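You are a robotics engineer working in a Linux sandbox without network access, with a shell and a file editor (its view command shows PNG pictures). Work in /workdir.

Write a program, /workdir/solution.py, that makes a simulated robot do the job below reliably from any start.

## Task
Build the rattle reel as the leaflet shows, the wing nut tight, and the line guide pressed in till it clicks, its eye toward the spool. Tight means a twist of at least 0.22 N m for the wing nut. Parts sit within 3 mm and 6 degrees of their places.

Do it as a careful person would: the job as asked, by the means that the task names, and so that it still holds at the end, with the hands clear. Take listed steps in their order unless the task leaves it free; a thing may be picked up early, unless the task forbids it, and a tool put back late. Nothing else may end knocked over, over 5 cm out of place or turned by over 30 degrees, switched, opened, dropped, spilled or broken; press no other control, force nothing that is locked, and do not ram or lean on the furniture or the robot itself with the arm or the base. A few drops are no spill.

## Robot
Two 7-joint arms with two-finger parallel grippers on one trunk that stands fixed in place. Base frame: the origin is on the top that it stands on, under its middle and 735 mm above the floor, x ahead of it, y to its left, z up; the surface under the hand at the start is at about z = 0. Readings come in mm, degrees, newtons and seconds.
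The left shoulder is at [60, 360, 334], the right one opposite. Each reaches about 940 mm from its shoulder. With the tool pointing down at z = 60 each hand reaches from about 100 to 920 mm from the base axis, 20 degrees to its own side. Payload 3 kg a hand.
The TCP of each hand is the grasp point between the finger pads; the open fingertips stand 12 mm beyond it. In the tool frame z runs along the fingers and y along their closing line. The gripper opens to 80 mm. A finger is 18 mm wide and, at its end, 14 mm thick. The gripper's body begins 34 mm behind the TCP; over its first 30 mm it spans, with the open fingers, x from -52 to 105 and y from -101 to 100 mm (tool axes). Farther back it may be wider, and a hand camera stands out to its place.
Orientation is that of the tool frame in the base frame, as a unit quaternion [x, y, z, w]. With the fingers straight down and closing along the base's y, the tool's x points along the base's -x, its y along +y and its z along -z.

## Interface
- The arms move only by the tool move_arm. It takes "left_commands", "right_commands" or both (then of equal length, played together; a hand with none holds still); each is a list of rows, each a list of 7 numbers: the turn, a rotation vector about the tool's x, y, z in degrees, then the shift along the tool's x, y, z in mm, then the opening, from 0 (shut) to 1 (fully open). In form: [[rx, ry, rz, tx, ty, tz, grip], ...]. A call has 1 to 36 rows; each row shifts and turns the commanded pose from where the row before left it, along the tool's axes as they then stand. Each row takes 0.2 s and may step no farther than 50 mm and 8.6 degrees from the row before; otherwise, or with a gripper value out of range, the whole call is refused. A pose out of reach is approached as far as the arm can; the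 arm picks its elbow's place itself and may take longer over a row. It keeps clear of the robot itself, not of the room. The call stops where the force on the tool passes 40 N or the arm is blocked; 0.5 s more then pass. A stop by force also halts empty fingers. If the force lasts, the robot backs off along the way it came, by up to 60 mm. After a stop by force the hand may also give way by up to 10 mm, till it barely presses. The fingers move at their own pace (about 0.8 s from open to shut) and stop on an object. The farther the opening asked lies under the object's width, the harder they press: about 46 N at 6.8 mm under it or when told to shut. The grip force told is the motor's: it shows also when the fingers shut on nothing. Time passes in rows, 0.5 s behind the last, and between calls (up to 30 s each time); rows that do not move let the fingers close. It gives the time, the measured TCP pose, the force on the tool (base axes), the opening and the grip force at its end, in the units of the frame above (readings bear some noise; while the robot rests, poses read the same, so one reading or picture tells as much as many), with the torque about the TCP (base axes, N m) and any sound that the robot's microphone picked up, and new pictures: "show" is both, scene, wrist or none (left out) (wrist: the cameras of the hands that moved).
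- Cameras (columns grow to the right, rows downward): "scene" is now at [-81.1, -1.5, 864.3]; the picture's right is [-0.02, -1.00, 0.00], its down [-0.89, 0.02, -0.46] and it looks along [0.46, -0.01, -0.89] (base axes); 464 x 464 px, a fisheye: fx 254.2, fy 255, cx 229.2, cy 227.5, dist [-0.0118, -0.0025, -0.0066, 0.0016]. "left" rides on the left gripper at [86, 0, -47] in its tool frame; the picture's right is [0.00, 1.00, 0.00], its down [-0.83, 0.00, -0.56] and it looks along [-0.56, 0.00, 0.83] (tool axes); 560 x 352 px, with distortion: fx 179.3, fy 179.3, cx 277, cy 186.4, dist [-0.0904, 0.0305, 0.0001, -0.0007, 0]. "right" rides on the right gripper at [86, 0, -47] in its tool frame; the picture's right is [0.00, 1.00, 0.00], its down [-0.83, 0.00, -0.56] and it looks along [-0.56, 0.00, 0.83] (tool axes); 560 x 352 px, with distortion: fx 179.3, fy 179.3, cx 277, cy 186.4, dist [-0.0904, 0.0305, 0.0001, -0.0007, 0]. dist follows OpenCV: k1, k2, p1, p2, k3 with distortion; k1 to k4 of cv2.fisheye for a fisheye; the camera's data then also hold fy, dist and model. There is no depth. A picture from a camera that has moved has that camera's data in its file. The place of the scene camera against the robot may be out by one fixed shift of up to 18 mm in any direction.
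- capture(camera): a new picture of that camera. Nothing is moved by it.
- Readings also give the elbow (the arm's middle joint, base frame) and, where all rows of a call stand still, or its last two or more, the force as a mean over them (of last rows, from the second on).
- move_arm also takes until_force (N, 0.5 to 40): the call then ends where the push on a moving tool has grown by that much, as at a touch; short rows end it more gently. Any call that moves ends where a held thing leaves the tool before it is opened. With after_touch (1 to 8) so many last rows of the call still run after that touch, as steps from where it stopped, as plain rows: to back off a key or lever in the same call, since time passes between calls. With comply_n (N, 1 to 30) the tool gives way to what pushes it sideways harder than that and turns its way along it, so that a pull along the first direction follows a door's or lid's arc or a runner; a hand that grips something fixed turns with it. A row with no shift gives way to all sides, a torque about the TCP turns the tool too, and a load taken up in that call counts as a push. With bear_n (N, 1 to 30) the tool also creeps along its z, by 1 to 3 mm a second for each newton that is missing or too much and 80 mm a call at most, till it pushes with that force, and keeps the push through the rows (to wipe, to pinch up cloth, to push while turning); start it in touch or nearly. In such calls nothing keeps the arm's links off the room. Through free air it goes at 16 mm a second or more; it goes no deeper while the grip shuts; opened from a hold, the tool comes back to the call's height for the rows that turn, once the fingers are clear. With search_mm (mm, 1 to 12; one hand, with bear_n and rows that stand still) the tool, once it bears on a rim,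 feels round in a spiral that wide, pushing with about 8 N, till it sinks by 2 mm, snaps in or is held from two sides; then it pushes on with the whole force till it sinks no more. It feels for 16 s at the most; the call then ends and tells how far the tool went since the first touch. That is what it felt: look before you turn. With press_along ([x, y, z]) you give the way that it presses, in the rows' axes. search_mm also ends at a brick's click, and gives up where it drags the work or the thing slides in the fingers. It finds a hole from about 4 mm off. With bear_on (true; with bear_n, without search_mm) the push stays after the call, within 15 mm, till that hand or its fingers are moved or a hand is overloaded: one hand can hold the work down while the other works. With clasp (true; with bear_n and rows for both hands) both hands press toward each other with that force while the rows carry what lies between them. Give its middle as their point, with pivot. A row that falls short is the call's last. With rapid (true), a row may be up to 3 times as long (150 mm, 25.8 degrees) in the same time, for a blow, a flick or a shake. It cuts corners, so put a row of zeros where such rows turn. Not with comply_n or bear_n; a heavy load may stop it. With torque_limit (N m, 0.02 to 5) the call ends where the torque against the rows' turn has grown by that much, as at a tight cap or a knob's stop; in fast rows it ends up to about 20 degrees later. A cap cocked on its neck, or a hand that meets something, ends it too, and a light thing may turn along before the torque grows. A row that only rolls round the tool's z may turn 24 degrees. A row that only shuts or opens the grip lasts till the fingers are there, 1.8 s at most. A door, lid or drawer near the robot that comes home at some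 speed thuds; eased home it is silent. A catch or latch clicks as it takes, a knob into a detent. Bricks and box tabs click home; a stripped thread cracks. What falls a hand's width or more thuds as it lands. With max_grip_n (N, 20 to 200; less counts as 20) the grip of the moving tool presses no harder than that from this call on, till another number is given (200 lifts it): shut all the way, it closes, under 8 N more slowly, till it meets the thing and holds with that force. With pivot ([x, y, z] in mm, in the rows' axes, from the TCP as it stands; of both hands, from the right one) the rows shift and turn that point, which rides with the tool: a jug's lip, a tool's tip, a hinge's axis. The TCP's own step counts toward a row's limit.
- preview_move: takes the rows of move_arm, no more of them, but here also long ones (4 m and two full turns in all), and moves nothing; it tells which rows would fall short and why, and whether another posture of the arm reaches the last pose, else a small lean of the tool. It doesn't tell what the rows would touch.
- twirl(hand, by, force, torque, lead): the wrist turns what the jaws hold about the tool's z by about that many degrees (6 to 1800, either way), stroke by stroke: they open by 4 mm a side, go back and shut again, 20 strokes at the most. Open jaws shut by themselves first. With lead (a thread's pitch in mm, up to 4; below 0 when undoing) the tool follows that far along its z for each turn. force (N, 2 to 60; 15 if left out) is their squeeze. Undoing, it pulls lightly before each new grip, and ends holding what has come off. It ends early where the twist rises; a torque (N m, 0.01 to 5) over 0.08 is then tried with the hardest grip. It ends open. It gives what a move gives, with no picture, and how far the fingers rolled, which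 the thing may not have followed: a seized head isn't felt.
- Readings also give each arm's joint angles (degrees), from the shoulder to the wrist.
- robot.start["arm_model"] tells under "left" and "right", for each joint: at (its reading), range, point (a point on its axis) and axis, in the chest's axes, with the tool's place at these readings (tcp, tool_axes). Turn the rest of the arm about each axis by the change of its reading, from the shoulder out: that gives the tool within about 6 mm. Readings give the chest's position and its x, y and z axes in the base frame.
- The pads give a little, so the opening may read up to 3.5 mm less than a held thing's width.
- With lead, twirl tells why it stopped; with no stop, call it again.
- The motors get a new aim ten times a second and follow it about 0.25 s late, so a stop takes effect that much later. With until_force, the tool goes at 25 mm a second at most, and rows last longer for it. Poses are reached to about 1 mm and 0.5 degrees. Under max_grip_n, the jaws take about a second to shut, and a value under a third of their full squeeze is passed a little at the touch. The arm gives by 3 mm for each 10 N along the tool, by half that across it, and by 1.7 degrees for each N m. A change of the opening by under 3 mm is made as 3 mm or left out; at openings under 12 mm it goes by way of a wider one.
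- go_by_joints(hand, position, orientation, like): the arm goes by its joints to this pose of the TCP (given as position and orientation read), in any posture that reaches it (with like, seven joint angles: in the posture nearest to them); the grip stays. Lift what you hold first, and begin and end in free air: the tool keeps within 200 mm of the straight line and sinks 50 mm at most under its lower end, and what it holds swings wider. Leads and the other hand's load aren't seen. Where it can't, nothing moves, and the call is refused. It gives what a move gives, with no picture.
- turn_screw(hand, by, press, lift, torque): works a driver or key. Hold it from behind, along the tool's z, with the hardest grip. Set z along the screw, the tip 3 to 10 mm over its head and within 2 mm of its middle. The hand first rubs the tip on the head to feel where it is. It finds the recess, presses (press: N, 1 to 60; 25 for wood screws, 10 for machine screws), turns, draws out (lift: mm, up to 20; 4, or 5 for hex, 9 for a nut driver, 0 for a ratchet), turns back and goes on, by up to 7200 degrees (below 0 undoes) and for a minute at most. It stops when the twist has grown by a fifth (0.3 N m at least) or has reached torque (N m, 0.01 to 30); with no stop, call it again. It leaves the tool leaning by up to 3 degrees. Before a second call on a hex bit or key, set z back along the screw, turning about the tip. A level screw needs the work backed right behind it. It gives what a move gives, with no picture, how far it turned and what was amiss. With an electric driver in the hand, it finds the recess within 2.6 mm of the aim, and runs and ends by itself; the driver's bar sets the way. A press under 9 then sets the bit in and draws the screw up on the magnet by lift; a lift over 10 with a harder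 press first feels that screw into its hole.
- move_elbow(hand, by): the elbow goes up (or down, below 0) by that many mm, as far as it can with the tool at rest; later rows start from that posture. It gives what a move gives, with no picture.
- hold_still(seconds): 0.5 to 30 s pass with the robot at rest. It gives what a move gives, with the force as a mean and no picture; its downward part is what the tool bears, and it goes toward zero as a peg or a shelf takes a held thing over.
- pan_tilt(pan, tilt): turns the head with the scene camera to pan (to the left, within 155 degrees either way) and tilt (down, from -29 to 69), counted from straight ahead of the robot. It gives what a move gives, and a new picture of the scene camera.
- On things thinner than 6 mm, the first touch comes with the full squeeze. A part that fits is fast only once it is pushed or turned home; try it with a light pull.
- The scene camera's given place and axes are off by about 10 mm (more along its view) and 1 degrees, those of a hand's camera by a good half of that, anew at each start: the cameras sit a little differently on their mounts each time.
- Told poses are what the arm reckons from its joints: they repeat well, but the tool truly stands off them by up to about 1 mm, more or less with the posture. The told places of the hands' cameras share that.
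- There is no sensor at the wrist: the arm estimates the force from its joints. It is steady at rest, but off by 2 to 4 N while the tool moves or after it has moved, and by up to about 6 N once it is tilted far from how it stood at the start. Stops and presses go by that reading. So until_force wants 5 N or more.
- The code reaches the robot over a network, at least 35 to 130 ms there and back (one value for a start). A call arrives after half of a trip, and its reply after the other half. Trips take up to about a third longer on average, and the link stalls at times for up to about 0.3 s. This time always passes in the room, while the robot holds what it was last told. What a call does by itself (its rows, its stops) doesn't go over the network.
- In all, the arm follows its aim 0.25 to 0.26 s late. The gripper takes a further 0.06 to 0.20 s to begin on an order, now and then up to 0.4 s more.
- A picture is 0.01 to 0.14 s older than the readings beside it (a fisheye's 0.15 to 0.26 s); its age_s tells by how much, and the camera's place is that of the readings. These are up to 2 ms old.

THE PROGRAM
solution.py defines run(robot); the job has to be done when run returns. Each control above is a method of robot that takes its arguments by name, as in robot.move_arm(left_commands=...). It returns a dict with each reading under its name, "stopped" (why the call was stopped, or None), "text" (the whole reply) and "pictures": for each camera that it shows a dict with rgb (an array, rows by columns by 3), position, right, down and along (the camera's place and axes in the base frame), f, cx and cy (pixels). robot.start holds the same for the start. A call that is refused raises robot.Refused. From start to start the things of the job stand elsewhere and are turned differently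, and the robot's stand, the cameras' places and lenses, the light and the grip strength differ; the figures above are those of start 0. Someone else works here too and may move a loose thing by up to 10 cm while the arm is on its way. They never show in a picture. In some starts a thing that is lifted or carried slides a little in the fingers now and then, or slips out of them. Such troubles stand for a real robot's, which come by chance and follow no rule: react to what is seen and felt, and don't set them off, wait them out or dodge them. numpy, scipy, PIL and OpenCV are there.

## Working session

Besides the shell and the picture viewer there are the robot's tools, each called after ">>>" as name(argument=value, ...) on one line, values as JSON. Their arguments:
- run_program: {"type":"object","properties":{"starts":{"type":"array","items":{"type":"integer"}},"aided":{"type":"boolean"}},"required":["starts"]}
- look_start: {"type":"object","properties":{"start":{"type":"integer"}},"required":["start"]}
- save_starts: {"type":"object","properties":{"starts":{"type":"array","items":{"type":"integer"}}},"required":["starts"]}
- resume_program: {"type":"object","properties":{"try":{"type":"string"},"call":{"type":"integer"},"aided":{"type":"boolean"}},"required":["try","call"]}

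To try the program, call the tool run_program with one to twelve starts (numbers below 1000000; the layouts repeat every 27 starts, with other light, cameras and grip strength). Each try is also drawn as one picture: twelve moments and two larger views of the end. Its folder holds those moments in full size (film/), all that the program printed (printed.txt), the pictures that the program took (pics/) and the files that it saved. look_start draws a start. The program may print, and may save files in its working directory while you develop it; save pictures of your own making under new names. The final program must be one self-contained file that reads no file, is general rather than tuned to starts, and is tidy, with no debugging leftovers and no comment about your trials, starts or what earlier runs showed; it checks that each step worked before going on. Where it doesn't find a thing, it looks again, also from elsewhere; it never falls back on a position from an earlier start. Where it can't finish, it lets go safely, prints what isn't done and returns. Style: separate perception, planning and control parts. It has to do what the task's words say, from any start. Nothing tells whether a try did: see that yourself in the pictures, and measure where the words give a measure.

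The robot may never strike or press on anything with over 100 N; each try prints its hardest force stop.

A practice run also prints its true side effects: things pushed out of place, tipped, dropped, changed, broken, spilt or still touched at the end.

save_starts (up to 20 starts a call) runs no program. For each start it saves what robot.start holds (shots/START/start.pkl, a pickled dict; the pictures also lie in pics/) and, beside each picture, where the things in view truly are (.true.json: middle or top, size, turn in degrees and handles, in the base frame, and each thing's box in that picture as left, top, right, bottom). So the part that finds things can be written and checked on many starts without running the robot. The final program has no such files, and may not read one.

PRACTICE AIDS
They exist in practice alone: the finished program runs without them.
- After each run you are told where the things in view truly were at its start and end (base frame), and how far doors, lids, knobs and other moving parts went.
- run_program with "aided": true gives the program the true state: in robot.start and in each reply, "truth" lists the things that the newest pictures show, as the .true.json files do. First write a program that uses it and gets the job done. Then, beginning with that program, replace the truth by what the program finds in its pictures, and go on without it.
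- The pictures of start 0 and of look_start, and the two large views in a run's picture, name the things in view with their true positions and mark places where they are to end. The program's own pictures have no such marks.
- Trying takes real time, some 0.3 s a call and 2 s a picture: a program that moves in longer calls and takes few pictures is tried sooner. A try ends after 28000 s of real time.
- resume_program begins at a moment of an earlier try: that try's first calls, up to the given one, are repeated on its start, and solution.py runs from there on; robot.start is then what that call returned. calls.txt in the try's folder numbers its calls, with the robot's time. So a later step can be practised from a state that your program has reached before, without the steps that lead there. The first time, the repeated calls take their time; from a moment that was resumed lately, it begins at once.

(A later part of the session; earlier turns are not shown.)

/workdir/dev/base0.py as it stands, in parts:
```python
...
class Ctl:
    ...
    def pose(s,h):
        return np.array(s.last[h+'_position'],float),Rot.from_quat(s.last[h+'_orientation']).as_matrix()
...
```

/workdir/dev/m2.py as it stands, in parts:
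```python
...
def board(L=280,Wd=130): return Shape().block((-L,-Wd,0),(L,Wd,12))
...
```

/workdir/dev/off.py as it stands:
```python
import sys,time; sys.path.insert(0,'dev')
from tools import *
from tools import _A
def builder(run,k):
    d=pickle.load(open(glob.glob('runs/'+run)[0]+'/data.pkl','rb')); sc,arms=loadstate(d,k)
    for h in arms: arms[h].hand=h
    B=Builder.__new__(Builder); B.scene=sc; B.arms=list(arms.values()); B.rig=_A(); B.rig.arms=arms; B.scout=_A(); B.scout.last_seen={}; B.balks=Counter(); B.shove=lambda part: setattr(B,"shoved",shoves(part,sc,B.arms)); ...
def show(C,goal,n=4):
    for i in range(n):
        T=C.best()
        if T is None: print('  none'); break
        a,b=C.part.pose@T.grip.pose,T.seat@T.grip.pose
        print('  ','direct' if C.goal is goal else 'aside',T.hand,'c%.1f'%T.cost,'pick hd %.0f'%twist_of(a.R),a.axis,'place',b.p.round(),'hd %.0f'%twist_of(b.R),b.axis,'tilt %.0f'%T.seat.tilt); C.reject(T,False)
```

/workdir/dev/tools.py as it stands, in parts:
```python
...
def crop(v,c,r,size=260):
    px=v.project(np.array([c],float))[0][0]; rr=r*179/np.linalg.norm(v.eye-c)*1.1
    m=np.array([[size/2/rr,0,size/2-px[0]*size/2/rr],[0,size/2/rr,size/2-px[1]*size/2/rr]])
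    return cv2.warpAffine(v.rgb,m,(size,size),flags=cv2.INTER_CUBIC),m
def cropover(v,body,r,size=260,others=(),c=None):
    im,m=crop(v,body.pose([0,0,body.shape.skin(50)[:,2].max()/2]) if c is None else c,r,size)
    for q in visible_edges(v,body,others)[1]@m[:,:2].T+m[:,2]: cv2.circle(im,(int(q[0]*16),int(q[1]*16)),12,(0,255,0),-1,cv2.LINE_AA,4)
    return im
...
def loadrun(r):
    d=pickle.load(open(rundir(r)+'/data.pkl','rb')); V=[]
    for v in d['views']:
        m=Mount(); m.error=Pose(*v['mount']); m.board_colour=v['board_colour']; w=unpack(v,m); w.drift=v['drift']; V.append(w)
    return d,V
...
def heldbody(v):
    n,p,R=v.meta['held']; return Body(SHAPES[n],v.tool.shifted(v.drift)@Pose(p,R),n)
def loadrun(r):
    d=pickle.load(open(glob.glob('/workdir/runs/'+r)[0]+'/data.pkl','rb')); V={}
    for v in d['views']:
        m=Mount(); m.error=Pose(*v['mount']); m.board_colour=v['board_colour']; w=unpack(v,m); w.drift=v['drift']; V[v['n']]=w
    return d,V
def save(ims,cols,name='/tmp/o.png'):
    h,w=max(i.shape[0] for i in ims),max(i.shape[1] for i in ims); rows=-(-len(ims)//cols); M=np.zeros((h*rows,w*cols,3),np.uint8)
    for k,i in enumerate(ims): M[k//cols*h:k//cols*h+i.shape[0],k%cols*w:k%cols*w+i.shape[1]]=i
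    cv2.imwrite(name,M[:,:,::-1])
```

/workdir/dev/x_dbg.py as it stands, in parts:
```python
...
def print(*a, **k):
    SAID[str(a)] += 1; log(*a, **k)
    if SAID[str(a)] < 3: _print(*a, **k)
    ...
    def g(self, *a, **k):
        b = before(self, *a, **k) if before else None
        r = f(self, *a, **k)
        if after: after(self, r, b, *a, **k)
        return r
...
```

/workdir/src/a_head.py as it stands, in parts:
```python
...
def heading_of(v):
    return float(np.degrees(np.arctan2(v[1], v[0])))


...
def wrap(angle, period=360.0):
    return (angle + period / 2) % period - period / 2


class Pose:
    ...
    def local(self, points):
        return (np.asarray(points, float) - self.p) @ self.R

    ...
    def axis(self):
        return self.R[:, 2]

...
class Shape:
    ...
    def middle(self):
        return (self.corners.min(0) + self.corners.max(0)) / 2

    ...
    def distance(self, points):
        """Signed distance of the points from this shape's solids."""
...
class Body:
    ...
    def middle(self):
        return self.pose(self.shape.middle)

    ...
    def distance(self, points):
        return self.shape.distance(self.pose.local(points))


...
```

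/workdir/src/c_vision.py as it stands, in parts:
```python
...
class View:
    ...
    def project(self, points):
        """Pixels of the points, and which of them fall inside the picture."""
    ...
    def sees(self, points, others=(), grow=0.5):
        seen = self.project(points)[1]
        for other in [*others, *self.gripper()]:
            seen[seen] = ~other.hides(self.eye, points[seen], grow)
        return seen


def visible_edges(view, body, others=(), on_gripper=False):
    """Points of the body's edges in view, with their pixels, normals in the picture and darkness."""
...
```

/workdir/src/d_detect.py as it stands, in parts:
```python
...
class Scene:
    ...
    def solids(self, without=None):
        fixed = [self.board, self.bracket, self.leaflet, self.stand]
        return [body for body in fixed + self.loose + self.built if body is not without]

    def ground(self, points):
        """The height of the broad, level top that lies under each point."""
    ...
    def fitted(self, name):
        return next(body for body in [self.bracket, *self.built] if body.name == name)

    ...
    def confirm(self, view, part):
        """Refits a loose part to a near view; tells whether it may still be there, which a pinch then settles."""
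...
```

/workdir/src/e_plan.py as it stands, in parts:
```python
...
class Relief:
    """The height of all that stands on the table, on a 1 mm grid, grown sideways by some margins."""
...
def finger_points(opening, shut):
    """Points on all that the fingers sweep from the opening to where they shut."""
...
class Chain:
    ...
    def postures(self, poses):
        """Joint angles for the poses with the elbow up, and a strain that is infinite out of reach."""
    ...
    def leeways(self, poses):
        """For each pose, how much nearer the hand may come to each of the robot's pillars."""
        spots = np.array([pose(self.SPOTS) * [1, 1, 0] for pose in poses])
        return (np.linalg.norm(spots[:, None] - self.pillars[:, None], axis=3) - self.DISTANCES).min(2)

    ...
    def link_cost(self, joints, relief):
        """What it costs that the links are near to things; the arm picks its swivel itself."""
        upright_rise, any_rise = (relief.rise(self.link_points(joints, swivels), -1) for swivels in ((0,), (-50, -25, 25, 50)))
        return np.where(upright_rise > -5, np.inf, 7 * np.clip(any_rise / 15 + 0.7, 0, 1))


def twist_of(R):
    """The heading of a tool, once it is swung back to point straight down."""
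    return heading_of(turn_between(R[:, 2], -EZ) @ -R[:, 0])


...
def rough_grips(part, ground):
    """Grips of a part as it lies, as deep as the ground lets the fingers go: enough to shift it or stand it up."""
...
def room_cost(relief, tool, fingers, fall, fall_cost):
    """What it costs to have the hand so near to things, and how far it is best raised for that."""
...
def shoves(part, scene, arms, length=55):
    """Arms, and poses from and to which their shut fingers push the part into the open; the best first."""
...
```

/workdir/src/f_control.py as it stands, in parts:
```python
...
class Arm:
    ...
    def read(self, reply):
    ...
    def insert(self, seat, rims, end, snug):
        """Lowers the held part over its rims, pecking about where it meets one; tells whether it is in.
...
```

```bash
cd /workdir && grep -v ODD runs/057_start240/log.txt | grep -B6 -A12 "missed" | cut -c1-220 | head -40; echo ------; grep -v ODD runs/057_start220/log.txt | grep -B6 -A10 "missed" | cut -c1-220 | head -30; echo -----;  grep -v ODD runs/057_start232/log.txt | grep -B12 -A10 "didn't stay" | cut -c1-220 | head -40
```

```text
 held 0.90 end 0.0 d [-0.5 -0.  -1. ] [ 0.1  0.8 -0. ] off [ 0.5 -0.3 -0.7] 
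 seen True 0.85 n157 [ 0.2 -0.5  0.2] true (array([-0.9, -0.2,  0.3]), -37.0, 0)
2 move_away bell call 122 t 199 short 0
 take ASIDE tilt 0>0 l c0.1 lean 0 hd -104>-45 fall 0 agr 0.59 moved [-0.5 -1.4  0. ] w 13.7/14
2 move_away bell call 139 t 224 short 0
  touch empty [ 0.3 -0.2  9.7] F [-0.5 -0.6  1.9]
  missed right 22.7 17.8 [-4.5 -0.   6.5] [0.  0.  8.9] [ 0.  0. -1.]
Trying again: the fingers missed the bell.
2 place_part red half call 152 t 246 short 0
 search bell 3 [(np.float64(0.37), array([ 392., -462.,    8.]), 97)]
 search bell 3 [(np.float64(0.52), array([ 393., -463.,    7.]), 96)]
 take l c2.4 lean 0 hd -91>-67 fall 8 agr 0.80 moved [ 0.1 -0.3 -0.1] w 19.9/22
 held 0.74 end 9.1 d [-0.7 -0.1  0.1] [-0.2  1.1  0.5] off [ 0.3 -0.5 -0.5] 
 seen True 0.69 n583 [ 0.2 -0.3 -0.5] true (array([ 0.5,  0.8, -0.2]), -45.0, 0)
3 place_part bell call 200 t 318 short 0
 take l c1.9 lean -19 hd -45>-135 fall 0 agr 0.52 moved [-0.3 -0.2 -0. ] w 13.4/14
 held 0.69 end 3.0 d [-0.   0.1 -0.6] [0.1 0.7 0. ] off [ 0.2 -0.1 -0.9] yaw 75.5
 seen False 0.00 n0 [0. 0. 0.] true None
 seen True 0.67 n38 [-0.2  0.2 -0. ] true (array([-1.2, -0.7,  0.6]), -148.0, 0)
4 place_part bell call 224 t 347 short 0
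------
 held 0.84 end 0.0 d [-0.5 -0.1 -0.8] [0.  0.6 0. ] off [ 0.7 -0.6 -1.3] 
 seen True 0.79 n157 [-0.3 -0.4  0.3] true (array([-2.1,  0.7,  0.2]), -58.0, 0)
2 move_away bell call 90 t 144 short 0
 take ASIDE tilt 0>0 l c0.4 lean 0 hd -178>-120 fall 0 agr 0.59 moved [ 0.3 -0.5  0. ] w 13.3/14
2 place_part red half call 107 t 171 short 0
  touch empty [-1.9 -2.1 13.5] F [-4.2 -1.5  0.8]
  missed left 13.3 22 [ 6. -0.  8.] [ 0.   0.  38.5] [-0.7  0.2 -0.6]
Trying again: the fingers missed the red half.
2 place_part red half call 133 t 206 short 11
 search red half 1 [(np.float64(0.62), array([ 170., -266.,   27.]), 8)]
 take l c6.4 lean 22 hd -145>-142 fall 11 agr 0.62 moved [-0.3 -0.8  0.8] w 21.0/22
 held 0.71 end 3.6 d [-1.4 -0.   0.9] [-0.6 13.6 -2.8] off [ 0.2 -1.9 -1.6] 
 seen True 0.67 n465 [ 0.2  0.  -0.7] true (array([-1.4,  0.6, -0.3]), -42.0, 0)
3 place_part bell call 170 t 258 short 18
 take l c1.9 lean -20 hd -180>-135 fall 0 agr 0.51 moved [-0.5 -0.2  0. ] w 14.0/14
 held 0.84 end 3.0 d [-0.   0.   0.3] [0.  1.1 0. ] off [ 1.  -0.4 -1.5] yaw 77.7
 seen False 0.70 n15 [ 0.1 -0.2  0.1] true (array([-2.3,  0.8,  0.4]), 170.0, 0)
 seen False 0.36 n47 [-0.1  0.1  0. ] true (array([-2.1,  0.9,  0.4]), 170.0, 0)
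-----
  touch holding [-0.8  0.4 19.3] F [0.7 0.3 1.3]
  touch holding [-0.6  0.3 17.9] F [3.1 1.9 2.7]
  touch holding [ 0.4  0.4 19.1] F [ 2.1 -1.2  0.4]
 seen True 0.49 n97 [ 0.3 -0.6 -0.2] true (array([-3.3, -0.8,  0.2]), 143.0, 0)
6 place_part rung call 314 t 462 short 20
 take l c0.6 lean 0 hd -60>-60 fall 0 agr 0.39 moved [ 0.1 -0.2  0. ] w 8.7/10
 held 0.73 end 3.0 d [-0.1  0.2 -0.5] [-0.3 -0.6 -0. ] off [ 0.5 -0.1 -1.1] yaw -45.9
 seen False 0.02 n93 [-0.2 -0.1  0. ] true None
 seen False 0.10 n73 [-0.   0.1 -0.4] true None
 seen False 0.25 n96 [ 0.1 -0.2 -0.1] true None
 seen False 0.19 n96 [ 0.1 -0.4 -0.1] true None
 search rung 4 [(np.float64(0.85), array([ 333., -338.,   18.]), 89)]
Trying again: the rung didn't stay in its place.
6 place_part rung call 350 t 518 short 20
 take l c0.1 lean 0 hd 0>-16 fall 0 agr 0.39 moved [ 0.3 -0.1  0. ] w 8.8/10
 held 0.77 end 3.0 d [-0.  -0.2 -1.1] [ 0.5  0.6 -0. ] off [ 0.5 -0.2 -0.3] yaw -51.3
 seen True 0.77 n96 [ 0.  -0.4  1. ] true (array([-0. ,  0.1,  0. ]), -68.0, 0)
7 place_part rung call 370 t 569 short 20
 take l c0.0 lean 0 hd -0>-6 fall 0 agr 0.40 moved [ 0.2 -0.1  0. ] w 8.8/10
 held 0.79 end 3.0 d [ 0.2 -0.   0.6] [-0.2  0.7  0. ] off [ 0.5  0.1 -0.5] yaw -51.1
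 seen True 0.86 n92 [ 0.  -0.3  1. ] true (array([-0.3, -0.4,  0. ]), -53.0, 0)
8 place_part rung call 390 t 597 short 20
 take l c0.1 lean 0 hd 0>-66 fall 0 agr 0.44 moved [ 0.1 -0.   0. ] w 8.8/10
```

```bash
cd /workdir && cat > dev/t.py <<'E'
from off import *
d,V=loadrun('057_start222')
print(list(d['states'])[:20])
B=builder('057_start222','c106'); sc=B.scene
part=min(sc.loose,key=lambda b:np.linalg.norm(b.middle-[171,-267,7])); print(part.name,part.middle,part.pose.axis,heading_of(part.pose.axis), 'bearing',heading_of(part.middle-[60,-360,0]))
print([(b.name,b.middle.round()) for b in sc.loose if np.linalg.norm(b.middle-part.middle)<200], sc.board.pose.local(part.middle))
gr=rough_grips(part,sc.ground(part.middle[None])[0]); L=B.rig.arms['left']
rel=Relief(sc.solids(part))
T=[part.pose@g.pose for g in gr]; lee=L.chain.leeways(T).min(1); J,s=L.chain.postures(T); lc=L.chain.link_cost(J,rel)
for k in np.argsort(-lee)[:24]:
    t=T[k]; print('lee %.0f'%lee[k],'hd %.0f'%twist_of(t.R),'lean %.0f'%np.degrees(np.arcsin(-t.R[2,0])),'w',gr[k].width,'cost %.1f'%gr[k].cost,'strain %.1f link %.1f'%(s[k],lc[k]),'room',room_cost(rel,t,finger_points(gr[k].width+14,gr[k].width),0,0),J[k].round())
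print(len(shoves(part,sc,B.arms)))
ims=[crop(v,part.middle,120,400)[0] for v in V if v.sees(part.middle[None],[])[0]][-4:]
save(ims,4)
E
python3 -c "import sys,os;sys.path.insert(0,'dev');exec(open('dev/t.py').read())"; grep -n "bell" src/b_kit.py
```

```text
[0, 'c49', 1, 'c69', 2, 'c89', 'c106', 3, 'c126', 4, 'c150', 5, 'c170', 'c176', 'c188', 'c196', 'c204', 'c212', 'c220', 'c228']
bell [ 170.55 -267.8     7.56] [ 0.04  0.99 -0.12] 87.8814334408906 bearing 39.82847541673918
[('bell', array([ 171., -268.,    8.])), ('bell', array([ 300., -410.,    9.]))] [ -35.05 -176.81    7.56]
lee 19 hd 178 lean 43 w 17.8 cost 8.9 strain 0.0 link 2.4 room (np.float64(inf), np.float64(45.70424479336622)) [  70.   53.    0.   87.   44.   66. -140.]
lee 17 hd 178 lean 43 w 17.8 cost 6.0 strain 0.0 link 7.0 room (np.float64(inf), np.float64(45.70424479336623)) [  70.   53.    0.   87.   44.   66. -140.]
lee 15 hd 178 lean 43 w 17.8 cost 5.9 strain 0.0 link 7.0 room (np.float64(inf), np.float64(44.467013994474954)) [  70.   53.    0.   88.   44.   66. -140.]
lee 11 hd -92 lean 43 w 15 cost 7.6 strain inf link inf room (np.float64(inf), np.float64(29.79640365122163)) [ 73.  50.   0. 121. -23. -34.   5.]
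lee 9 hd -92 lean 43 w 15 cost 4.7 strain inf link inf room (np.float64(inf), np.float64(29.79640365122163)) [ 73.  50.   0. 120. -23. -34.   5.]
lee 9 hd 88 lean -43 w 15 cost 7.6 strain inf link inf room (np.float64(inf), np.float64(7.586543237901587)) [  73.   50.    0.  121.  -23.  -34. -175.]
lee 8 hd -2 lean -43 w 17.8 cost 8.9 strain 0.3 link 2.5 room (np.float64(inf), np.float64(7.586543237901591)) [70. 53.  0. 87. 44. 66. 40.]
lee 7 hd 88 lean -43 w 15 cost 4.7 strain inf link inf room (np.float64(inf), np.float64(7.586543237901587)) [  73.   50.    0.  120.  -23.  -34. -175.]
lee 7 hd -92 lean 43 w 15 cost 4.5 strain inf link inf room (np.float64(inf), np.float64(29.79640365122163)) [ 73.  50.   0. 120. -23. -34.   6.]
lee 7 hd -92 lean 43 w 16 cost 6.4 strain inf link inf room (np.float64(inf), np.float64(29.796403651221635)) [ 73.  50.   0. 120. -23. -34.   6.]
lee 6 hd 178 lean 31 w 17.8 cost 6.7 strain 0.4 link 0.0 room (np.float64(inf), np.float64(23.13697620366997)) [  74.   49.    0.   94.   37.   55. -135.]
lee 6 hd 88 lean -43 w 15 cost 4.5 strain inf link inf room (np.float64(inf), np.float64(7.586543237901587)) [  73.   50.    0.  120.  -23.  -34. -174.]
lee 6 hd -2 lean -43 w 17.8 cost 6.0 strain 0.4 link 7.0 room (np.float64(inf), np.float64(7.586543237901594)) [70. 53.  0. 87. 44. 66. 40.]
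lee 6 hd 88 lean -43 w 16 cost 6.4 strain inf link inf room (np.float64(inf), np.float64(7.586543237901594)) [  73.   50.    0.  120.  -23.  -34. -174.]
lee 5 hd -2 lean -43 w 17.8 cost 5.9 strain 0.6 link 7.0 room (np.float64(inf), np.float64(7.586543237901594)) [70. 53.  0. 88. 44. 66. 40.]
lee 5 hd 178 lean 31 w 17.8 cost 5.5 strain 0.6 link 0.0 room (np.float64(inf), np.float64(20.812575764096124)) [  74.   49.    0.   94.   37.   54. -135.]
lee 5 hd -92 lean 43 w 16 cost 4.7 strain inf link inf room (np.float64(inf), np.float64(29.79640365122163)) [ 73.  50.   0. 120. -23. -34.   6.]
lee 5 hd 88 lean -43 w 16 cost 4.7 strain inf link inf room (np.float64(inf), np.float64(7.586543237901587)) [  73.   50.    0.  120.  -23.  -34. -174.]
lee 3 hd 178 lean 31 w 17.8 cost 5.6 strain 0.9 link 0.0 room (np.float64(inf), np.float64(20.812575764096124)) [  74.   49.    0.   94.   37.   54. -135.]
lee 3 hd 178 lean 25 w 17.8 cost 9.2 strain 0.9 link 0.0 room (np.float64(inf), np.float64(11.300594316680488)) [  75.   47.    0.   96.   32.   49. -131.]
lee 3 hd -92 lean 43 w 16 cost 5.2 strain inf link inf room (np.float64(inf), np.float64(29.796403651221635)) [ 73.  51.   0. 119. -23. -33.   6.]
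lee 3 hd 88 lean -43 w 16 cost 5.2 strain inf link inf room (np.float64(inf), np.float64(7.586543237901594)) [  73.   51.    0.  119.  -23.  -33. -174.]
lee -1 hd 178 lean 25 w 17.8 cost 5.7 strain 1.5 link 0.0 room (np.float64(inf), np.float64(8.467884904675191)) [  75.   47.    0.   96.   32.   49. -131.]
lee -2 hd -92 lean 31 w 15 cost 5.3 strain 1.8 link 0.0 room (np.float64(inf), np.float64(8.166243543999313)) [  87.   45.    0.  105.  107.    3. -111.]
1
65:def bell_shape():
117:    "bell": bell_shape(),
126:LYING = {"spacer": turn(EX, 90), "bushing": turn(EX, 90), "bell": turn(EX, 97), "rung": turn(EX, 90),
141:    "bell": [((0.39, -0.92, -0.12), (-0.07, 0.22, 0.3), 1.0)],
142:    "bell by the red half": [((0.75, -0.88, -0.62), (-0.24, 0.06, 0.4), 2.5)],Traceback (most recent call last):
  File "<string>", line 1, in <module>
    import sys,os;sys.path.insert(0,'dev');exec(open('dev/t.py').read())
                                           ~~~~^^^^^^^^^^^^^^^^^^^^^^^^^
  File "<string>", line 13, in <module>
AttributeError: 'int' object has no attribute 'sees'
```

View /tmp/o.png

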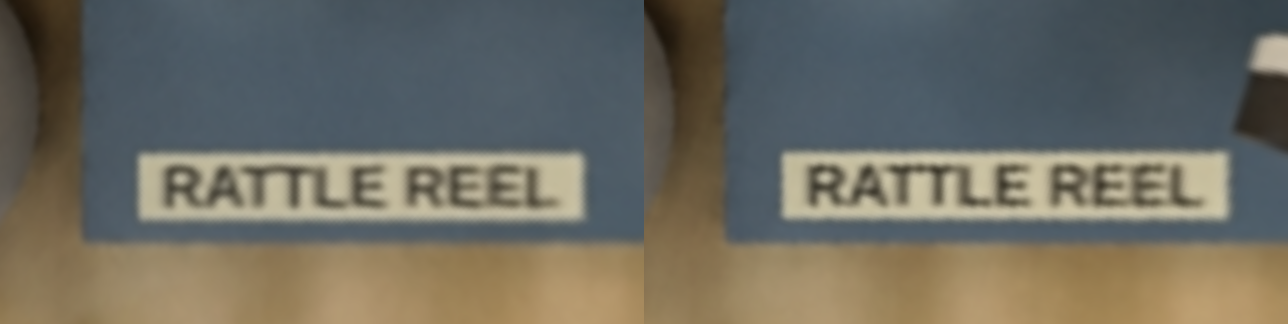

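```bash
cd /workdir && sed -n 90,120p dev/tools.py; sed -n 60,75p src/b_kit.py; grep -n "search bell" runs/057_start240/log.txt | head -4 | cut -c1-250; grep -n -i "force\|ODD" runs/057_start240/log.txt | cut -c1-250 | head; sed -n 139,153p runs/057_start240/calls.txt
```

```text
        m=Mount(); m.error=Pose(*v['mount']); m.board_colour=v['board_colour']; w=unpack(v,m); w.drift=v['drift']; V.append(w)
    return d,V
class _A: pass
def loadstate(d,k):
    S=d['states'][k][1]; sc=Scene(Pose(*S['fixed'][0])); sc.bracket.pose=Pose(*S['fixed'][1]); sc.leaflet.pose=Pose(*S['fixed'][2])
    sc.loose,sc.built=([Body(SHAPES[n],Pose(*p),n) for n,p in S[q]] for q in ('loose','built'))
    arms={}
    for h in HANDS:
        a=arms[h]=_A(); a.chain=Chain(S['model'],h); a.joints=a.chain.rest; a.parked=S['arms'][h][3]
    return sc,arms
def heldbody(v):
    n,p,R=v.meta['held']; return Body(SHAPES[n],v.tool.shifted(v.drift)@Pose(p,R),n)
def loadrun(r):
    d=pickle.load(open(glob.glob('/workdir/runs/'+r)[0]+'/data.pkl','rb')); V={}
    for v in d['views']:
        m=Mount(); m.error=Pose(*v['mount']); m.board_colour=v['board_colour']; w=unpack(v,m); w.drift=v['drift']; V[v['n']]=w
    return d,V
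def save(ims,cols,name='/tmp/o.png'):
    h,w=max(i.shape[0] for i in ims),max(i.shape[1] for i in ims); rows=-(-len(ims)//cols); M=np.zeros((h*rows,w*cols,3),np.uint8)
    for k,i in enumerate(ims): M[k//cols*h:k//cols*h+i.shape[0],k%cols*w:k%cols*w+i.shape[1]]=i
    cv2.imwrite(name,M[:,:,::-1])
    for at in pins:
        shape.wall(1.5, DISC_TOP, 1.5, PIN_TOP - 1, at).solid_cylinder(1.5, DISC_TOP, PIN_TOP, at)
    return shape


def bell_shape():
    shape = Shape().ring(8.5, 0.5).ring(4.0, 17.4).ring(2.3, 17.9, dark=True)
    profile = [(8.5, 0.5), (7.25, 5.0), (6.8, 12.0), (5.7, 15.5), (4.1, 17.3)]
    for (r0, z0), (r1, z1) in zip(profile, profile[1:]):
        shape.wall(r0, z0, r1, z1).solid_cylinder(r1, 0, z1)
    return shape.solid_cylinder(8.5, 0, 0.8).solid_cylinder(7.8, 0, 2.5)


def nut_shape():
    shape = Shape().cylinder(8.9, 0, 10.3).ring(4.0, 10.3, dark=True).ring(4.0, 0, dark=True)
    for side in (-1, 1):
3: search bell 7 [(np.float64(0.49), array([ 240., -265.,   21.]), 0), (np.float64(0.48), array([ 374., -279.,   20.]), 0), (np.float64(0.48), array([ 394., -463.,    8.]), 97)]
4: search bell 3 [(np.float64(0.52), array([ 240., -265.,   21.]), 0)]
5: search bell 3 [(np.float64(0.51), array([ 374., -279.,   21.]), 0)]
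6: search bell 3 [(np.float64(0.64), array([ 393., -464.,    7.]), 97)]
114:  ODD 637 ['heard: snap'] ['heard', 'stops so far']
139 223.7 s move_arm
140 229.3 s preview_move
141 232.7 s move_arm
142 233.5 s move_arm
143 237.7 s go_by_joints
144 237.8 s preview_move
145 240.2 s move_arm
146 240.9 s move_arm
147 241.1 s preview_move
148 241.9 s move_arm
149 242.1 s preview_move
150 242.8 s move_arm
151 244.1 s move_arm
152 245.7 s move_arm
153 248.0 s preview_move
```

```bash
cd /workdir && cat > dev/t.py <<'E'
from off import *
d,V=loadrun('057_start240')
print([n for n in V if 135<n<205])
v=V[148]; B=builder('057_start240','c139'); sc=B.scene
part=min(sc.loose,key=lambda b:np.linalg.norm(b.middle-[393,-464,7])); print(part.middle,part.pose.axis,heading_of(part.pose.axis),[t for t in v.meta['truth'] if 'bell' in t['name']], v.tool.p,twist_of(v.tool.R))
ims=[cropover(v,part,25,400)]
print(sc.confirm(v,part),sc.agreement,part.middle,heading_of(part.pose.axis)); ims+=[cropover(v,part,25,400),crop(v,part.middle,90,400)[0]]
d,V=loadrun('057_start220'); print([n for n in V if 100<n<170])
save(ims,3)
E
python3 -c "import sys,os;sys.path.insert(0,'dev');exec(open('dev/t.py').read())"; grep -n "touch\|press" runs/057_start240/log.txt | cut -c1-150
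```

```text
[139, 148, 156, 160, 164, 168, 172, 176, 185, 194, 200]
[ 393.19 -463.6     6.83] [ 0.31 -0.94 -0.12] -71.77961113866606 [{'name': 'reel bell', 'centre': [393.0, -464.0, 7.0], 'size': [17.0, 17.0, 18.0], 'yaw': -158.0, 'tilt': 97, 'foot_top_z': [-5.0, 19.0]}, {'name': 'reel bell', 'centre': [285.0, -61.0, 21.0], 'size': [17.0, 17.0, 18.0], 'yaw': -58.0, 'tilt': 0, 'foot_top_z': [12.0, 30.0]}, {'name': 'reel bell', 'centre': [374.0, -279.0, 21.0], 'size': [17.0, 17.0, 18.0], 'yaw': 59.0, 'tilt': 0, 'foot_top_z': [12.0, 30.0]}] [ 388.3 -465.3   82.5] 18.23980197922768
True 0.6348447678183294 [ 394.   -464.51    6.83] -73.01158032078385
[107, 129, 137, 155, 164]
20:  touch empty [ 0.3 -0.2  9.7] F [-0.5 -0.6  1.9]
40:  touch holding [-0.8  0.4  0.1] F [0.  0.  3.2]
115:  press 22 [ 246.7 -152.6   56.9] True
```

View /tmp/o.png

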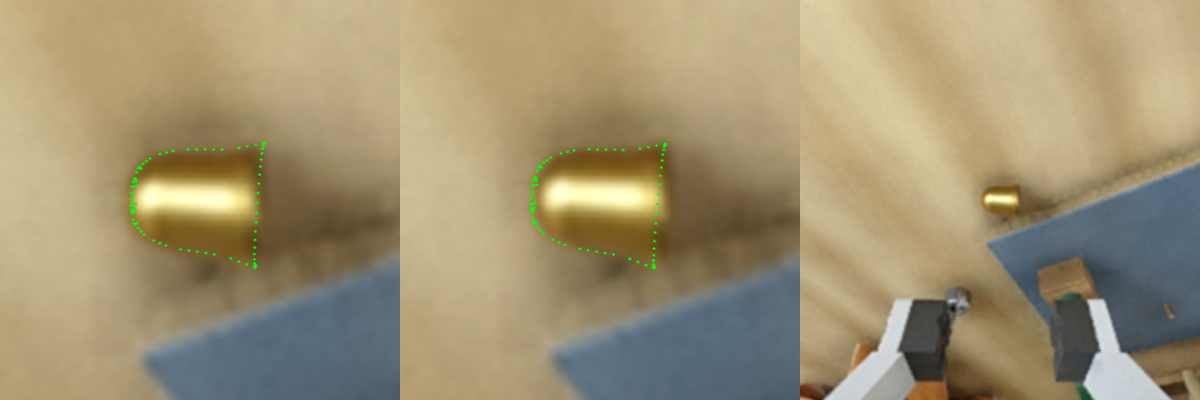

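```bash
cd /workdir && cat > dev/t.py <<'E'
from off import *
d,V=loadrun('057_start240')
v=V[148]; B=builder('057_start240','c139'); sc=B.scene
part=min(sc.loose,key=lambda b:np.linalg.norm(b.middle-[393,-464,7])); sc.confirm(v,part)
im,m=crop(v,part.middle,45,600)
def dots(P,col):
    for q in v.project(P)[0]@m[:,:2].T+m[:,2]: cv2.circle(im,(int(q[0]*16),int(q[1]*16)),16,col,-1,cv2.LINE_AA,4)
dots(visible_edges(v,sc.board)[0],(0,255,0))
g=[g for g in rough_grips(part,0) if g.width==17.8 and abs(g.pose.local(g.pinch)[0]+4.5)<.1 and (part.pose@g.pose).axis[2]<-.999 and abs(wrap(twist_of((part.pose@g.pose).R)-18))<20][0]
t=part.pose@g.pose; F=finger_points(g.width+14,g.width+14); P=t(F); P=P[abs(P[:,2]-12)<1.6]; dots(P,(255,0,0))
print(sc.board.distance(t(F)).min(), room_cost(Relief(sc.solids(part)),t,finger_points(g.width+14,g.width),0,0), t.p)
d,V=loadrun('057_start220'); v=V[129]; B=builder('057_start220','c107'); sc=B.scene; red=[b for b in sc.loose if b.name=='red half'][0]
print(red.pose.p,red.pose.axis,[t for t in v.meta['truth'] if 'red' in t['name']]); a=cropover(v,red,70,600); sc.confirm(v,red); print(red.pose.p,red.pose.axis,sc.agreement, v.tool.p,v.tool.axis,twist_of(v.tool.R))
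save([im,cropover(v,red,70,600)],2)
E
python3 -c "import sys,os;sys.path.insert(0,'dev');exec(open('dev/t.py').read())"
```

```text
-0.1484648466245062 (np.float64(inf), np.float64(11.899999999999997)) [ 389.76 -466.06   13.3 ]
[ 171.64 -264.5     7.29] [-0.1  -0.11  0.99] [{'name': 'red spool half', 'centre': [168.0, -266.0, 29.0], 'size': [104.0, 104.0, 44.0], 'yaw': -48.0, 'tilt': 8, 'foot_top_z': [0.0, 58.0]}]
[ 172.91 -264.04    5.15] [-0.09 -0.1   0.99] 0.7275403989559565 [ 176.7 -270.6   86.8] [-0.73  0.21 -0.65] -7.140415945765844
```

View /tmp/o.png

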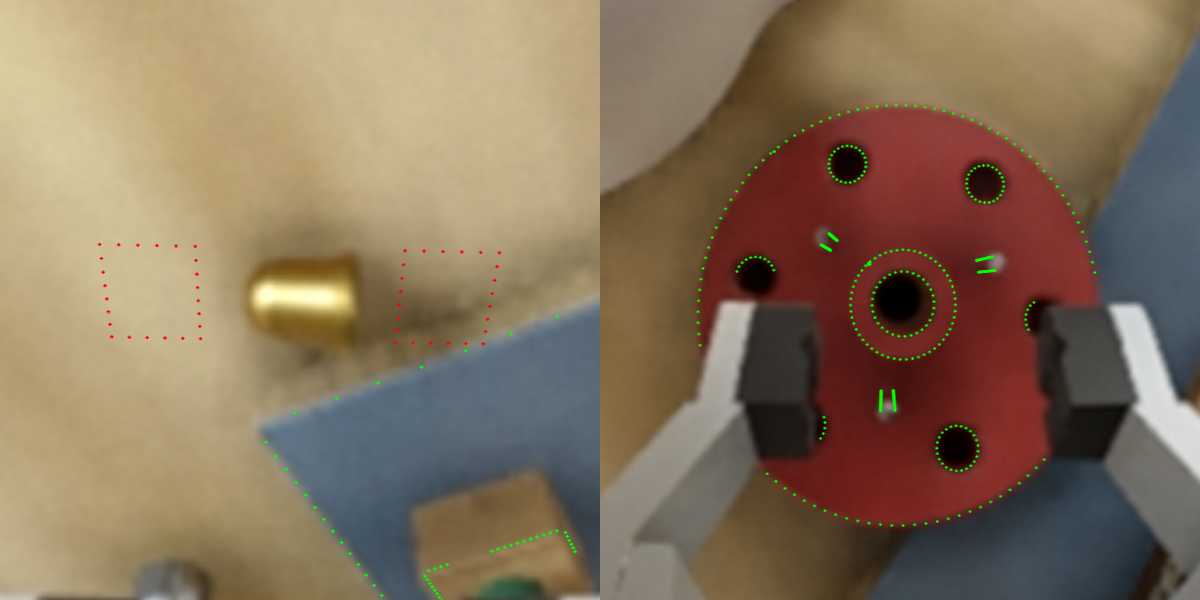

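```bash
cd /workdir && grep -v ODD runs/057_start232/log.txt | cut -c1-200 | sed -n '/^5 place/,/^6 place/p' | head -60; cat > dev/t.py <<'E'
from off import *
d,V=loadrun('057_start232'); ns=[n for n in V if 300<n<345]; print(ns)
B=builder('057_start232','c314'); sc=B.scene; red=sc.fitted('red half'); print(red.pose.yaw)
ims=[]
for n in ns[:6]:
    v=V[n]; print(n,v.tool.p,[(t['name'],t['centre'],t['yaw'],t['tilt']) for t in v.meta['truth'] if ('red' in t['name'] or 'rung' in t['name'] or 'bell' in t['name']) and t['centre'][0]<420])
    ims.append(cropover(v,red,75,450))
save(ims,3)
E
python3 -c "import sys,os;sys.path.insert(0,'dev');exec(open('dev/t.py').read())"
```

```text
5 place_part bell call 265 t 398 short 20
 take r c2.8 lean -19 hd -105>-15 fall 0 agr 0.54 moved [0.2 0.  0. ] w 13.3/14
 held 0.65 end 8.6 d [ 5.6  0.  -1.3] [  0.  -42.3   0. ] off [ 1.3 -0.5 -0.4] yaw -45.2
  touch holding [ 1.1 -0.7 33.9] F [-0.1  0.6 -0.2]
  touch holding [-0.   0.1 34.8] F [0.8 1.9 2.1]
  touch holding [ 0.6  0.4 35.5] F [ 2.7 -0.7  4.9]
  touch holding [ 0.4  0.2 34.2] F [1.1 1.4 1.2]
  touch holding [ 0.3  0.3 35.2] F [ 1.7 -0.8  3.1]
  touch holding [ 0.2 -0.1 34.9] F [1.2 0.6 1.6]
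  touch holding [ 0.6 -0.  20. ] F [1.7 0.3 2.7]
  touch holding [ 0.5  0.4 19.1] F [1.7 1.1 4.7]
  touch holding [ 0.2 -0.4 18.3] F [ 4.5 -0.2  3.2]
  touch holding [-0.8  0.4 19.3] F [0.7 0.3 1.3]
  touch holding [-0.6  0.3 17.9] F [3.1 1.9 2.7]
  touch holding [ 0.4  0.4 19.1] F [ 2.1 -1.2  0.4]
 seen True 0.49 n97 [ 0.3 -0.6 -0.2] true (array([-3.3, -0.8,  0.2]), 143.0, 0)
6 place_part rung call 314 t 462 short 20
[314, 323, 332, 338, 342]
-45.16438623401718
314 [ 333.9 -224.2  150.6] [('red spool half', [303.0, -214.0, 65.0], -171.0, 0), ('reel bell', [323.0, -222.0, 64.0], 143.0, 0), ('reel bell', [301.0, -192.0, 64.0], 77.0, 0), ('reel bell', [287.0, -229.0, 64.0], 3.0, 0)]
323 [ 451.2 -248.3   99. ] [('red spool half', [303.0, -214.0, 65.0], -171.0, 0), ('reel bell', [323.0, -222.0, 64.0], 143.0, 0), ('reel bell', [301.0, -192.0, 64.0], 77.0, 0), ('reel bell', [287.0, -229.0, 64.0], 3.0, 0)]
332 [ 331.4 -242.2  116.7] [('red spool half', [303.0, -214.0, 65.0], -171.0, 0), ('reel bell', [323.0, -222.0, 64.0], 143.0, 0), ('reel bell', [301.0, -192.0, 64.0], 77.0, 0), ('reel bell', [287.0, -229.0, 64.0], 3.0, 0), ('spool rung', [331.0, -242.0, 91.0], -45.0, 1)]
338 [ 330.4 -241.4  150.9] [('red spool half', [303.0, -214.0, 65.0], -171.0, 0), ('reel bell', [322.0, -222.0, 64.0], 143.0, 0), ('reel bell', [300.0, -192.0, 64.0], 77.0, 0), ('reel bell', [286.0, -228.0, 64.0], 3.0, 0), ('spool rung', [332.0, -338.0, 17.0], 79.0, 90)]
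342 [ 329.6 -240.8  143.1] [('red spool half', [303.0, -214.0, 65.0], -171.0, 0), ('reel bell', [322.0, -222.0, 64.0], 143.0, 0), ('reel bell', [300.0, -192.0, 64.0], 77.0, 0), ('reel bell', [286.0, -228.0, 64.0], 3.0, 0), ('spool rung', [332.0, -338.0, 17.0], 79.0, 90)]
```

View /tmp/o.png

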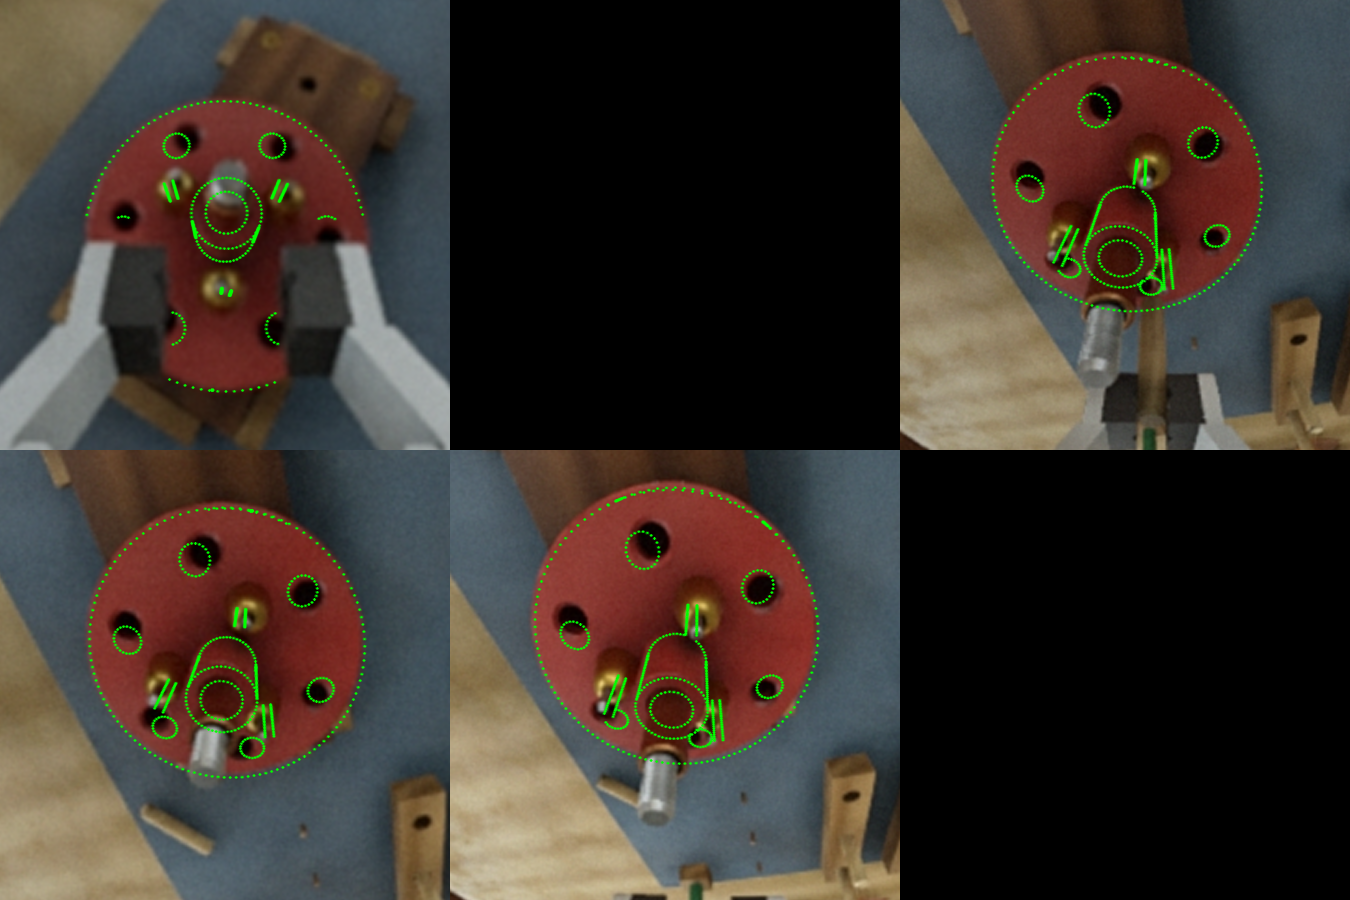

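```bash
cd /workdir && cat > dev/t.py <<'E'
from off import *
d,V=loadrun('057_start232'); ns=[n for n in V if 265<n<315]; print(ns)
ims=[]
for n in ns:
    v=V[n]; print(n,v.tool.p,v.meta['held'] and heldbody(v).middle,[(t['centre'],t['yaw'],t['tilt']) for t in v.meta['truth'] if ('bell' in t['name'])])
    if v.meta['held']: b=heldbody(v); ims+=[cropover(v,b,25,400),crop(v,b.middle,25,400)[0]]
save(ims,2)
E
python3 -c "import sys,os;sys.path.insert(0,'dev');exec(open('dev/t.py').read())"; grep -h " held" runs/05[27]_*/log.txt | python3 -c "
import sys,re
for l in sys.stdin:
    m=re.match(r' held ([\d.]+) end ([\d.]+) d \[(.*?)\] \[(.*?)\]',l)
    if m:
        d=[float(x) for x in m[3].split()]; r=[float(x) for x in m[4].split()]
        if abs(r[1])>5 or max(map(abs,d))>2.5 or float(m[1])<0.5: print(l.strip()[:100])
"
```

```text
[275, 284, 314]
275 [ 499.  -359.5   82.8] None [([501.0, -354.0, 21.0], 54.0, 0), ([298.0, -193.0, 64.0], 84.0, 0), ([288.0, -231.0, 64.0], 10.0, 0)]
284 [ 327.6 -222.2  110.7] [ 324.34 -221.49  102.76] [([323.0, -221.0, 103.0], 143.0, 0), ([298.0, -193.0, 64.0], 84.0, 0), ([288.0, -231.0, 64.0], 10.0, 0)]
314 [ 333.9 -224.2  150.6] None [([323.0, -222.0, 64.0], 143.0, 0), ([301.0, -192.0, 64.0], 77.0, 0), ([287.0, -229.0, 64.0], 3.0, 0)]
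held 0.91 end 4.1 d [ 2.2 -0.1  1.8] [  0.  -42.3   0.1] off [ 0.7 -0.7 -0.7] yaw -44.6
held 0.71 end 3.6 d [-1.4 -0.   0.9] [-0.6 13.6 -2.8] off [ 0.2 -1.9 -1.6]
held 0.47 end 3.0 d [ 0.1 -0.   0.1] [-0.  -0.1  0. ] off [-0.3 -0.8 -0.6] yaw -44.8
held 0.65 end 8.6 d [ 5.6  0.  -1.3] [  0.  -42.3   0. ] off [ 1.3 -0.5 -0.4] yaw -45.2
held 0.42 end 3.0 d [ 0.1 -0.2  0.4] [-0.   0.9 -0. ] off [-0.2 -1.4 -0.9] yaw 75.9
held 0.65 end 6.6 d [-1.1  0.   0.3] [ 1.7 10.2  1.4] off [ 0.3 -0.8 -0.1]
```

View /tmp/o.png

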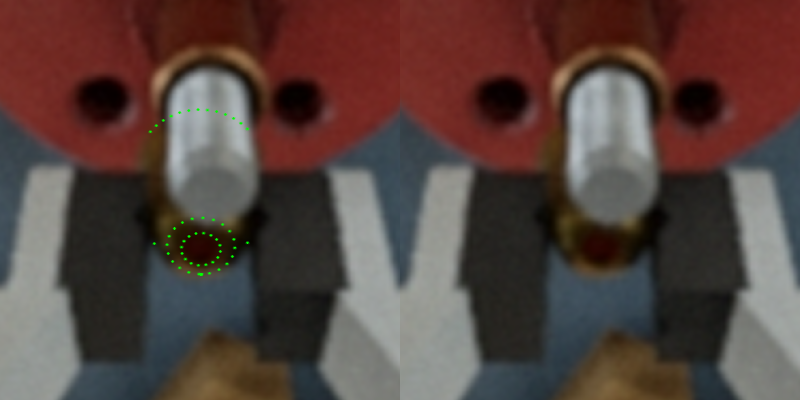

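```bash
cd /workdir && sed -n '/^def visible_edges/,$p' src/c_vision.py
```

```text
def visible_edges(view, body, others=(), on_gripper=False):
    """Points of the body's edges in view, with their pixels, normals in the picture and darkness."""
    points, tangents, dark = body.shape.edges(body.pose.local(view.eye))
    points, tangents = body.pose(points), tangents @ body.pose.R.T
    lifted = points + 1.2 * unit(view.eye - points)
    seen = ~body.hides(view.eye, lifted, -0.3)
    seen &= view.project(points)[1] if on_gripper else view.sees(lifted, [b for b in others if b is not body], 0.8)
    points, tangents, dark = points[seen], tangents[seen], dark[seen]
    pixels = view.project(points)[0]
    along = unit(view.project(points + 0.1 * tangents)[0] - pixels)
    return points, pixels, np.c_[-along[:, 1], along[:, 0]], dark


def edge_strength(view, pixels, normals, dark, reach):
    """Contrast across each edge point at offsets along its normal: (offsets, strengths)."""
    offsets = np.arange(-reach - 1.0, reach + 1.01, 0.5)
    along = np.c_[normals[:, 1], -normals[:, 0]]
    across = pixels[:, None] + offsets[:, None] * normals[:, None]
    profile = sum(view.colours(across + side * along[:, None]) for side in (-0.8, 0.0, 0.8)) / 3
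    slope = profile[:, 2:] - profile[:, :-2]
    strength = np.linalg.norm(slope, axis=2)
    return offsets[1:-1], np.where(dark[:, None] * slope.sum(2) < 0, 0.0, strength)


def match_edges(view, pixels, normals, dark, reach):
    """For each edge point: how far off along its normal the picture's edge lies, and a weight."""
    offsets, strength = edge_strength(view, pixels, normals, dark, reach)
    before, here, after = strength[:, :-2], strength[:, 1:-1], strength[:, 2:]
    nearness = np.exp(-0.5 * (offsets[1:-1] / (0.6 * reach)) ** 2)
    merit = np.where((here > before) & (here >= after), np.sqrt(here) * nearness, 0.0)
    rows, best = np.arange(len(pixels)), merit.argmax(1)
    a, b, c = before[rows, best], here[rows, best], after[rows, best]
    offset = offsets[1:-1][best] + 0.25 * (a - c) / np.minimum(a - 2 * b + c, -1e-6)
    found = merit[rows, best] > 0
    return np.where(found, offset, 0.0), found * np.clip((b - 3.0) / 12.0, 0, 1)


def fit(views, free, others=(), reaches=(4, 3, 2, 1.5, 1.5), mount=None, drift=0.0, focus=None):
    """Moves bodies till their edges lie on those of the pictures; gives the share that matched.

    free lists (body, sigmas) or (body, sigmas, frame): how far the body may shift along (mm) and
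    turn about (degrees) the frame's axes. With mount, those are the same for the cameras' mounts,
    which the fingers then help to fix; drift is how far each view may stand off its told place.
    Edges near the focus count most.
    """
    mounts = list({id(v.mount): v.mount for v in views}.values()) if mount is not None else []
    to_radians = np.array([1, 1, 1, *[np.pi / 180] * 3])
    sigmas = np.concatenate([np.array(f[1]) * to_radians for f in free] +
                            [np.array(mount) * to_radians for _ in mounts] + [np.full(3 * len(views), drift)])
    frames = [f[2] if len(f) > 2 else Pose(f[0].pose.p) for f in free]
    bodies = [f[0] for f in free]
    first_view = 6 * (len(free) + len(mounts))
    total = np.zeros(len(sigmas))
    share = 0.0
    for reach in reaches:
        rows, misses, weights = [], [], []
        for v, view in enumerate(views):
            items = list(enumerate(bodies))
            if mounts and view.tool is not None:
                items.append((None, Body(finger_marks(view.opening), view.tool.shifted(view.drift))))
            for b, body in items:
                points, pixels, normals, dark = visible_edges(view, body, [*bodies, *others], b is None)
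                if not len(points):
                    continue
                miss, weight = match_edges(view, pixels, normals, dark, reach)
                if focus is not None:
                    weight = weight / (1 + (np.linalg.norm(points - focus, axis=1) / 70) ** 2)
                g = np.stack([((view.project(points + 0.05 * e)[0] - pixels) * normals).sum(1) / 0.05
                              for e in np.eye(3)], 1)
                J = np.zeros((len(points), len(sigmas)))
                if b is not None:
                    J[:, 6 * b:6 * b + 6] = np.c_[g @ frames[b].R, np.cross(points - frames[b].p, g) @ frames[b].R]
                    J[:, first_view + 3 * v:first_view + 3 * v + 3] = -g
                if mounts:
                    m, cam = 6 * (len(free) + mounts.index(view.mount)), view.pose
                    J[:, m:m + 6] = -np.c_[g @ cam.R, np.cross(points - cam.p, g) @ cam.R]
                rows.append(J * sigmas)
                misses.append(miss)
                weights.append(weight)
        if not rows:
            return 0.0
        J, miss, weight = np.vstack(rows), np.concatenate(misses), np.concatenate(weights)
        step = np.zeros(len(sigmas))
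        for scale in (0.7 * reach, 0.5 * reach, 0.35 * reach, 0.3 * reach):
            w = weight / (1 + ((miss - J @ step) / scale) ** 2) ** 2 / 0.7 ** 2
            step = np.linalg.solve(J.T @ (J * w[:, None]) + np.eye(len(step)), J.T @ (w * miss) - total)
        share = float(np.mean(weight * (np.abs(miss - J @ step) < 0.7)))
        total += step
        step = step * sigmas
        for b, body in enumerate(bodies):
            shift, spin = frames[b].R @ step[6 * b:6 * b + 3], frames[b].R @ step[6 * b + 3:6 * b + 6]
            body.pose = body.pose.turned(Rotation.from_rotvec(spin).as_matrix(), frames[b].p).shifted(shift)
            frames[b] = frames[b].shifted(shift)
        for k, m in enumerate(mounts):
            d = step[6 * (len(free) + k):][:6]
            m.error = m.error @ Pose(d[:3], Rotation.from_rotvec(d[3:]).as_matrix())
        for v, view in enumerate(views):
            view.drift = view.drift + step[first_view + 3 * v:][:3]
    return share


def edge_field(view, blur):
    """Per pixel, the doubled direction of the edge there; its length nears 1 on a clear edge."""
    if blur not in view.fields:
        gx = cv2.Sobel(view.image, cv2.CV_32F, 1, 0, scale=0.25)
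        gy = cv2.Sobel(view.image, cv2.CV_32F, 0, 1, scale=0.25)
        xx, yy, xy = (gx * gx).sum(2), (gy * gy).sum(2), (gx * gy).sum(2)
        field = np.dstack([xx - yy, 2 * xy]) / (xx + yy + 12.0 ** 2)[:, :, None]
        view.fields[blur] = cv2.GaussianBlur(field, (0, 0), blur)
    return view.fields[blur]


def apart_from(view, bodies):
    """A copy of the view in which a scan doesn't find the edges that these bodies explain."""
    known = np.zeros(view.rgb.shape[:2], np.uint8)
    for body in bodies:
        points = body.pose(np.vstack([body.shape.creases, body.shape.edges(body.pose.local(view.eye))[0]]))
        pixels = view.project(points[view.sees(points + 1.2 * unit(view.eye - points), bodies, -0.3)])[0]
        known[tuple(np.rint(pixels).astype(int).T[::-1])] = 1
    rest = copy.copy(view)
    rest.fields = {**view.fields, 1.0: edge_field(view, 1.0) * (1 - cv2.dilate(known, np.ones((5, 5))))[:, :, None]}
    return rest


def scan(views, body, shifts, others=(), blur=1.0, most=250, on_gripper=False):
    """How well the body's edges agree with the pictures (-1 to 1) at each of the shifts."""
    score, count = np.zeros(len(shifts)), 0
    for view in views:
        points, _, normals, _ = visible_edges(view, body, others, on_gripper)
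        keep = slice(None, None, len(points) // most + 1)
        points, (nx, ny) = points[keep], normals[keep].T
        if len(points):
            pixels = view.project((points + shifts[:, None]).reshape(-1, 3))[0]
            size = np.array(view.rgb.shape[1::-1])
            col, row = np.clip(np.rint(pixels), 0, size - 1).astype(int).T
            field = edge_field(view, blur)[row, col].reshape(len(shifts), -1, 2)
            score += field[:, :, 0] @ (nx * nx - ny * ny) + field[:, :, 1] @ (2 * nx * ny)
            count += len(points)
    return score / max(count, 20)


def grid(reach, step, axes=(EX, EY)):
    ticks = np.arange(-round(reach / step), round(reach / step) + 1) * step
    return np.array(list(itertools.product(ticks, repeat=len(axes)))) @ np.array(axes)
```

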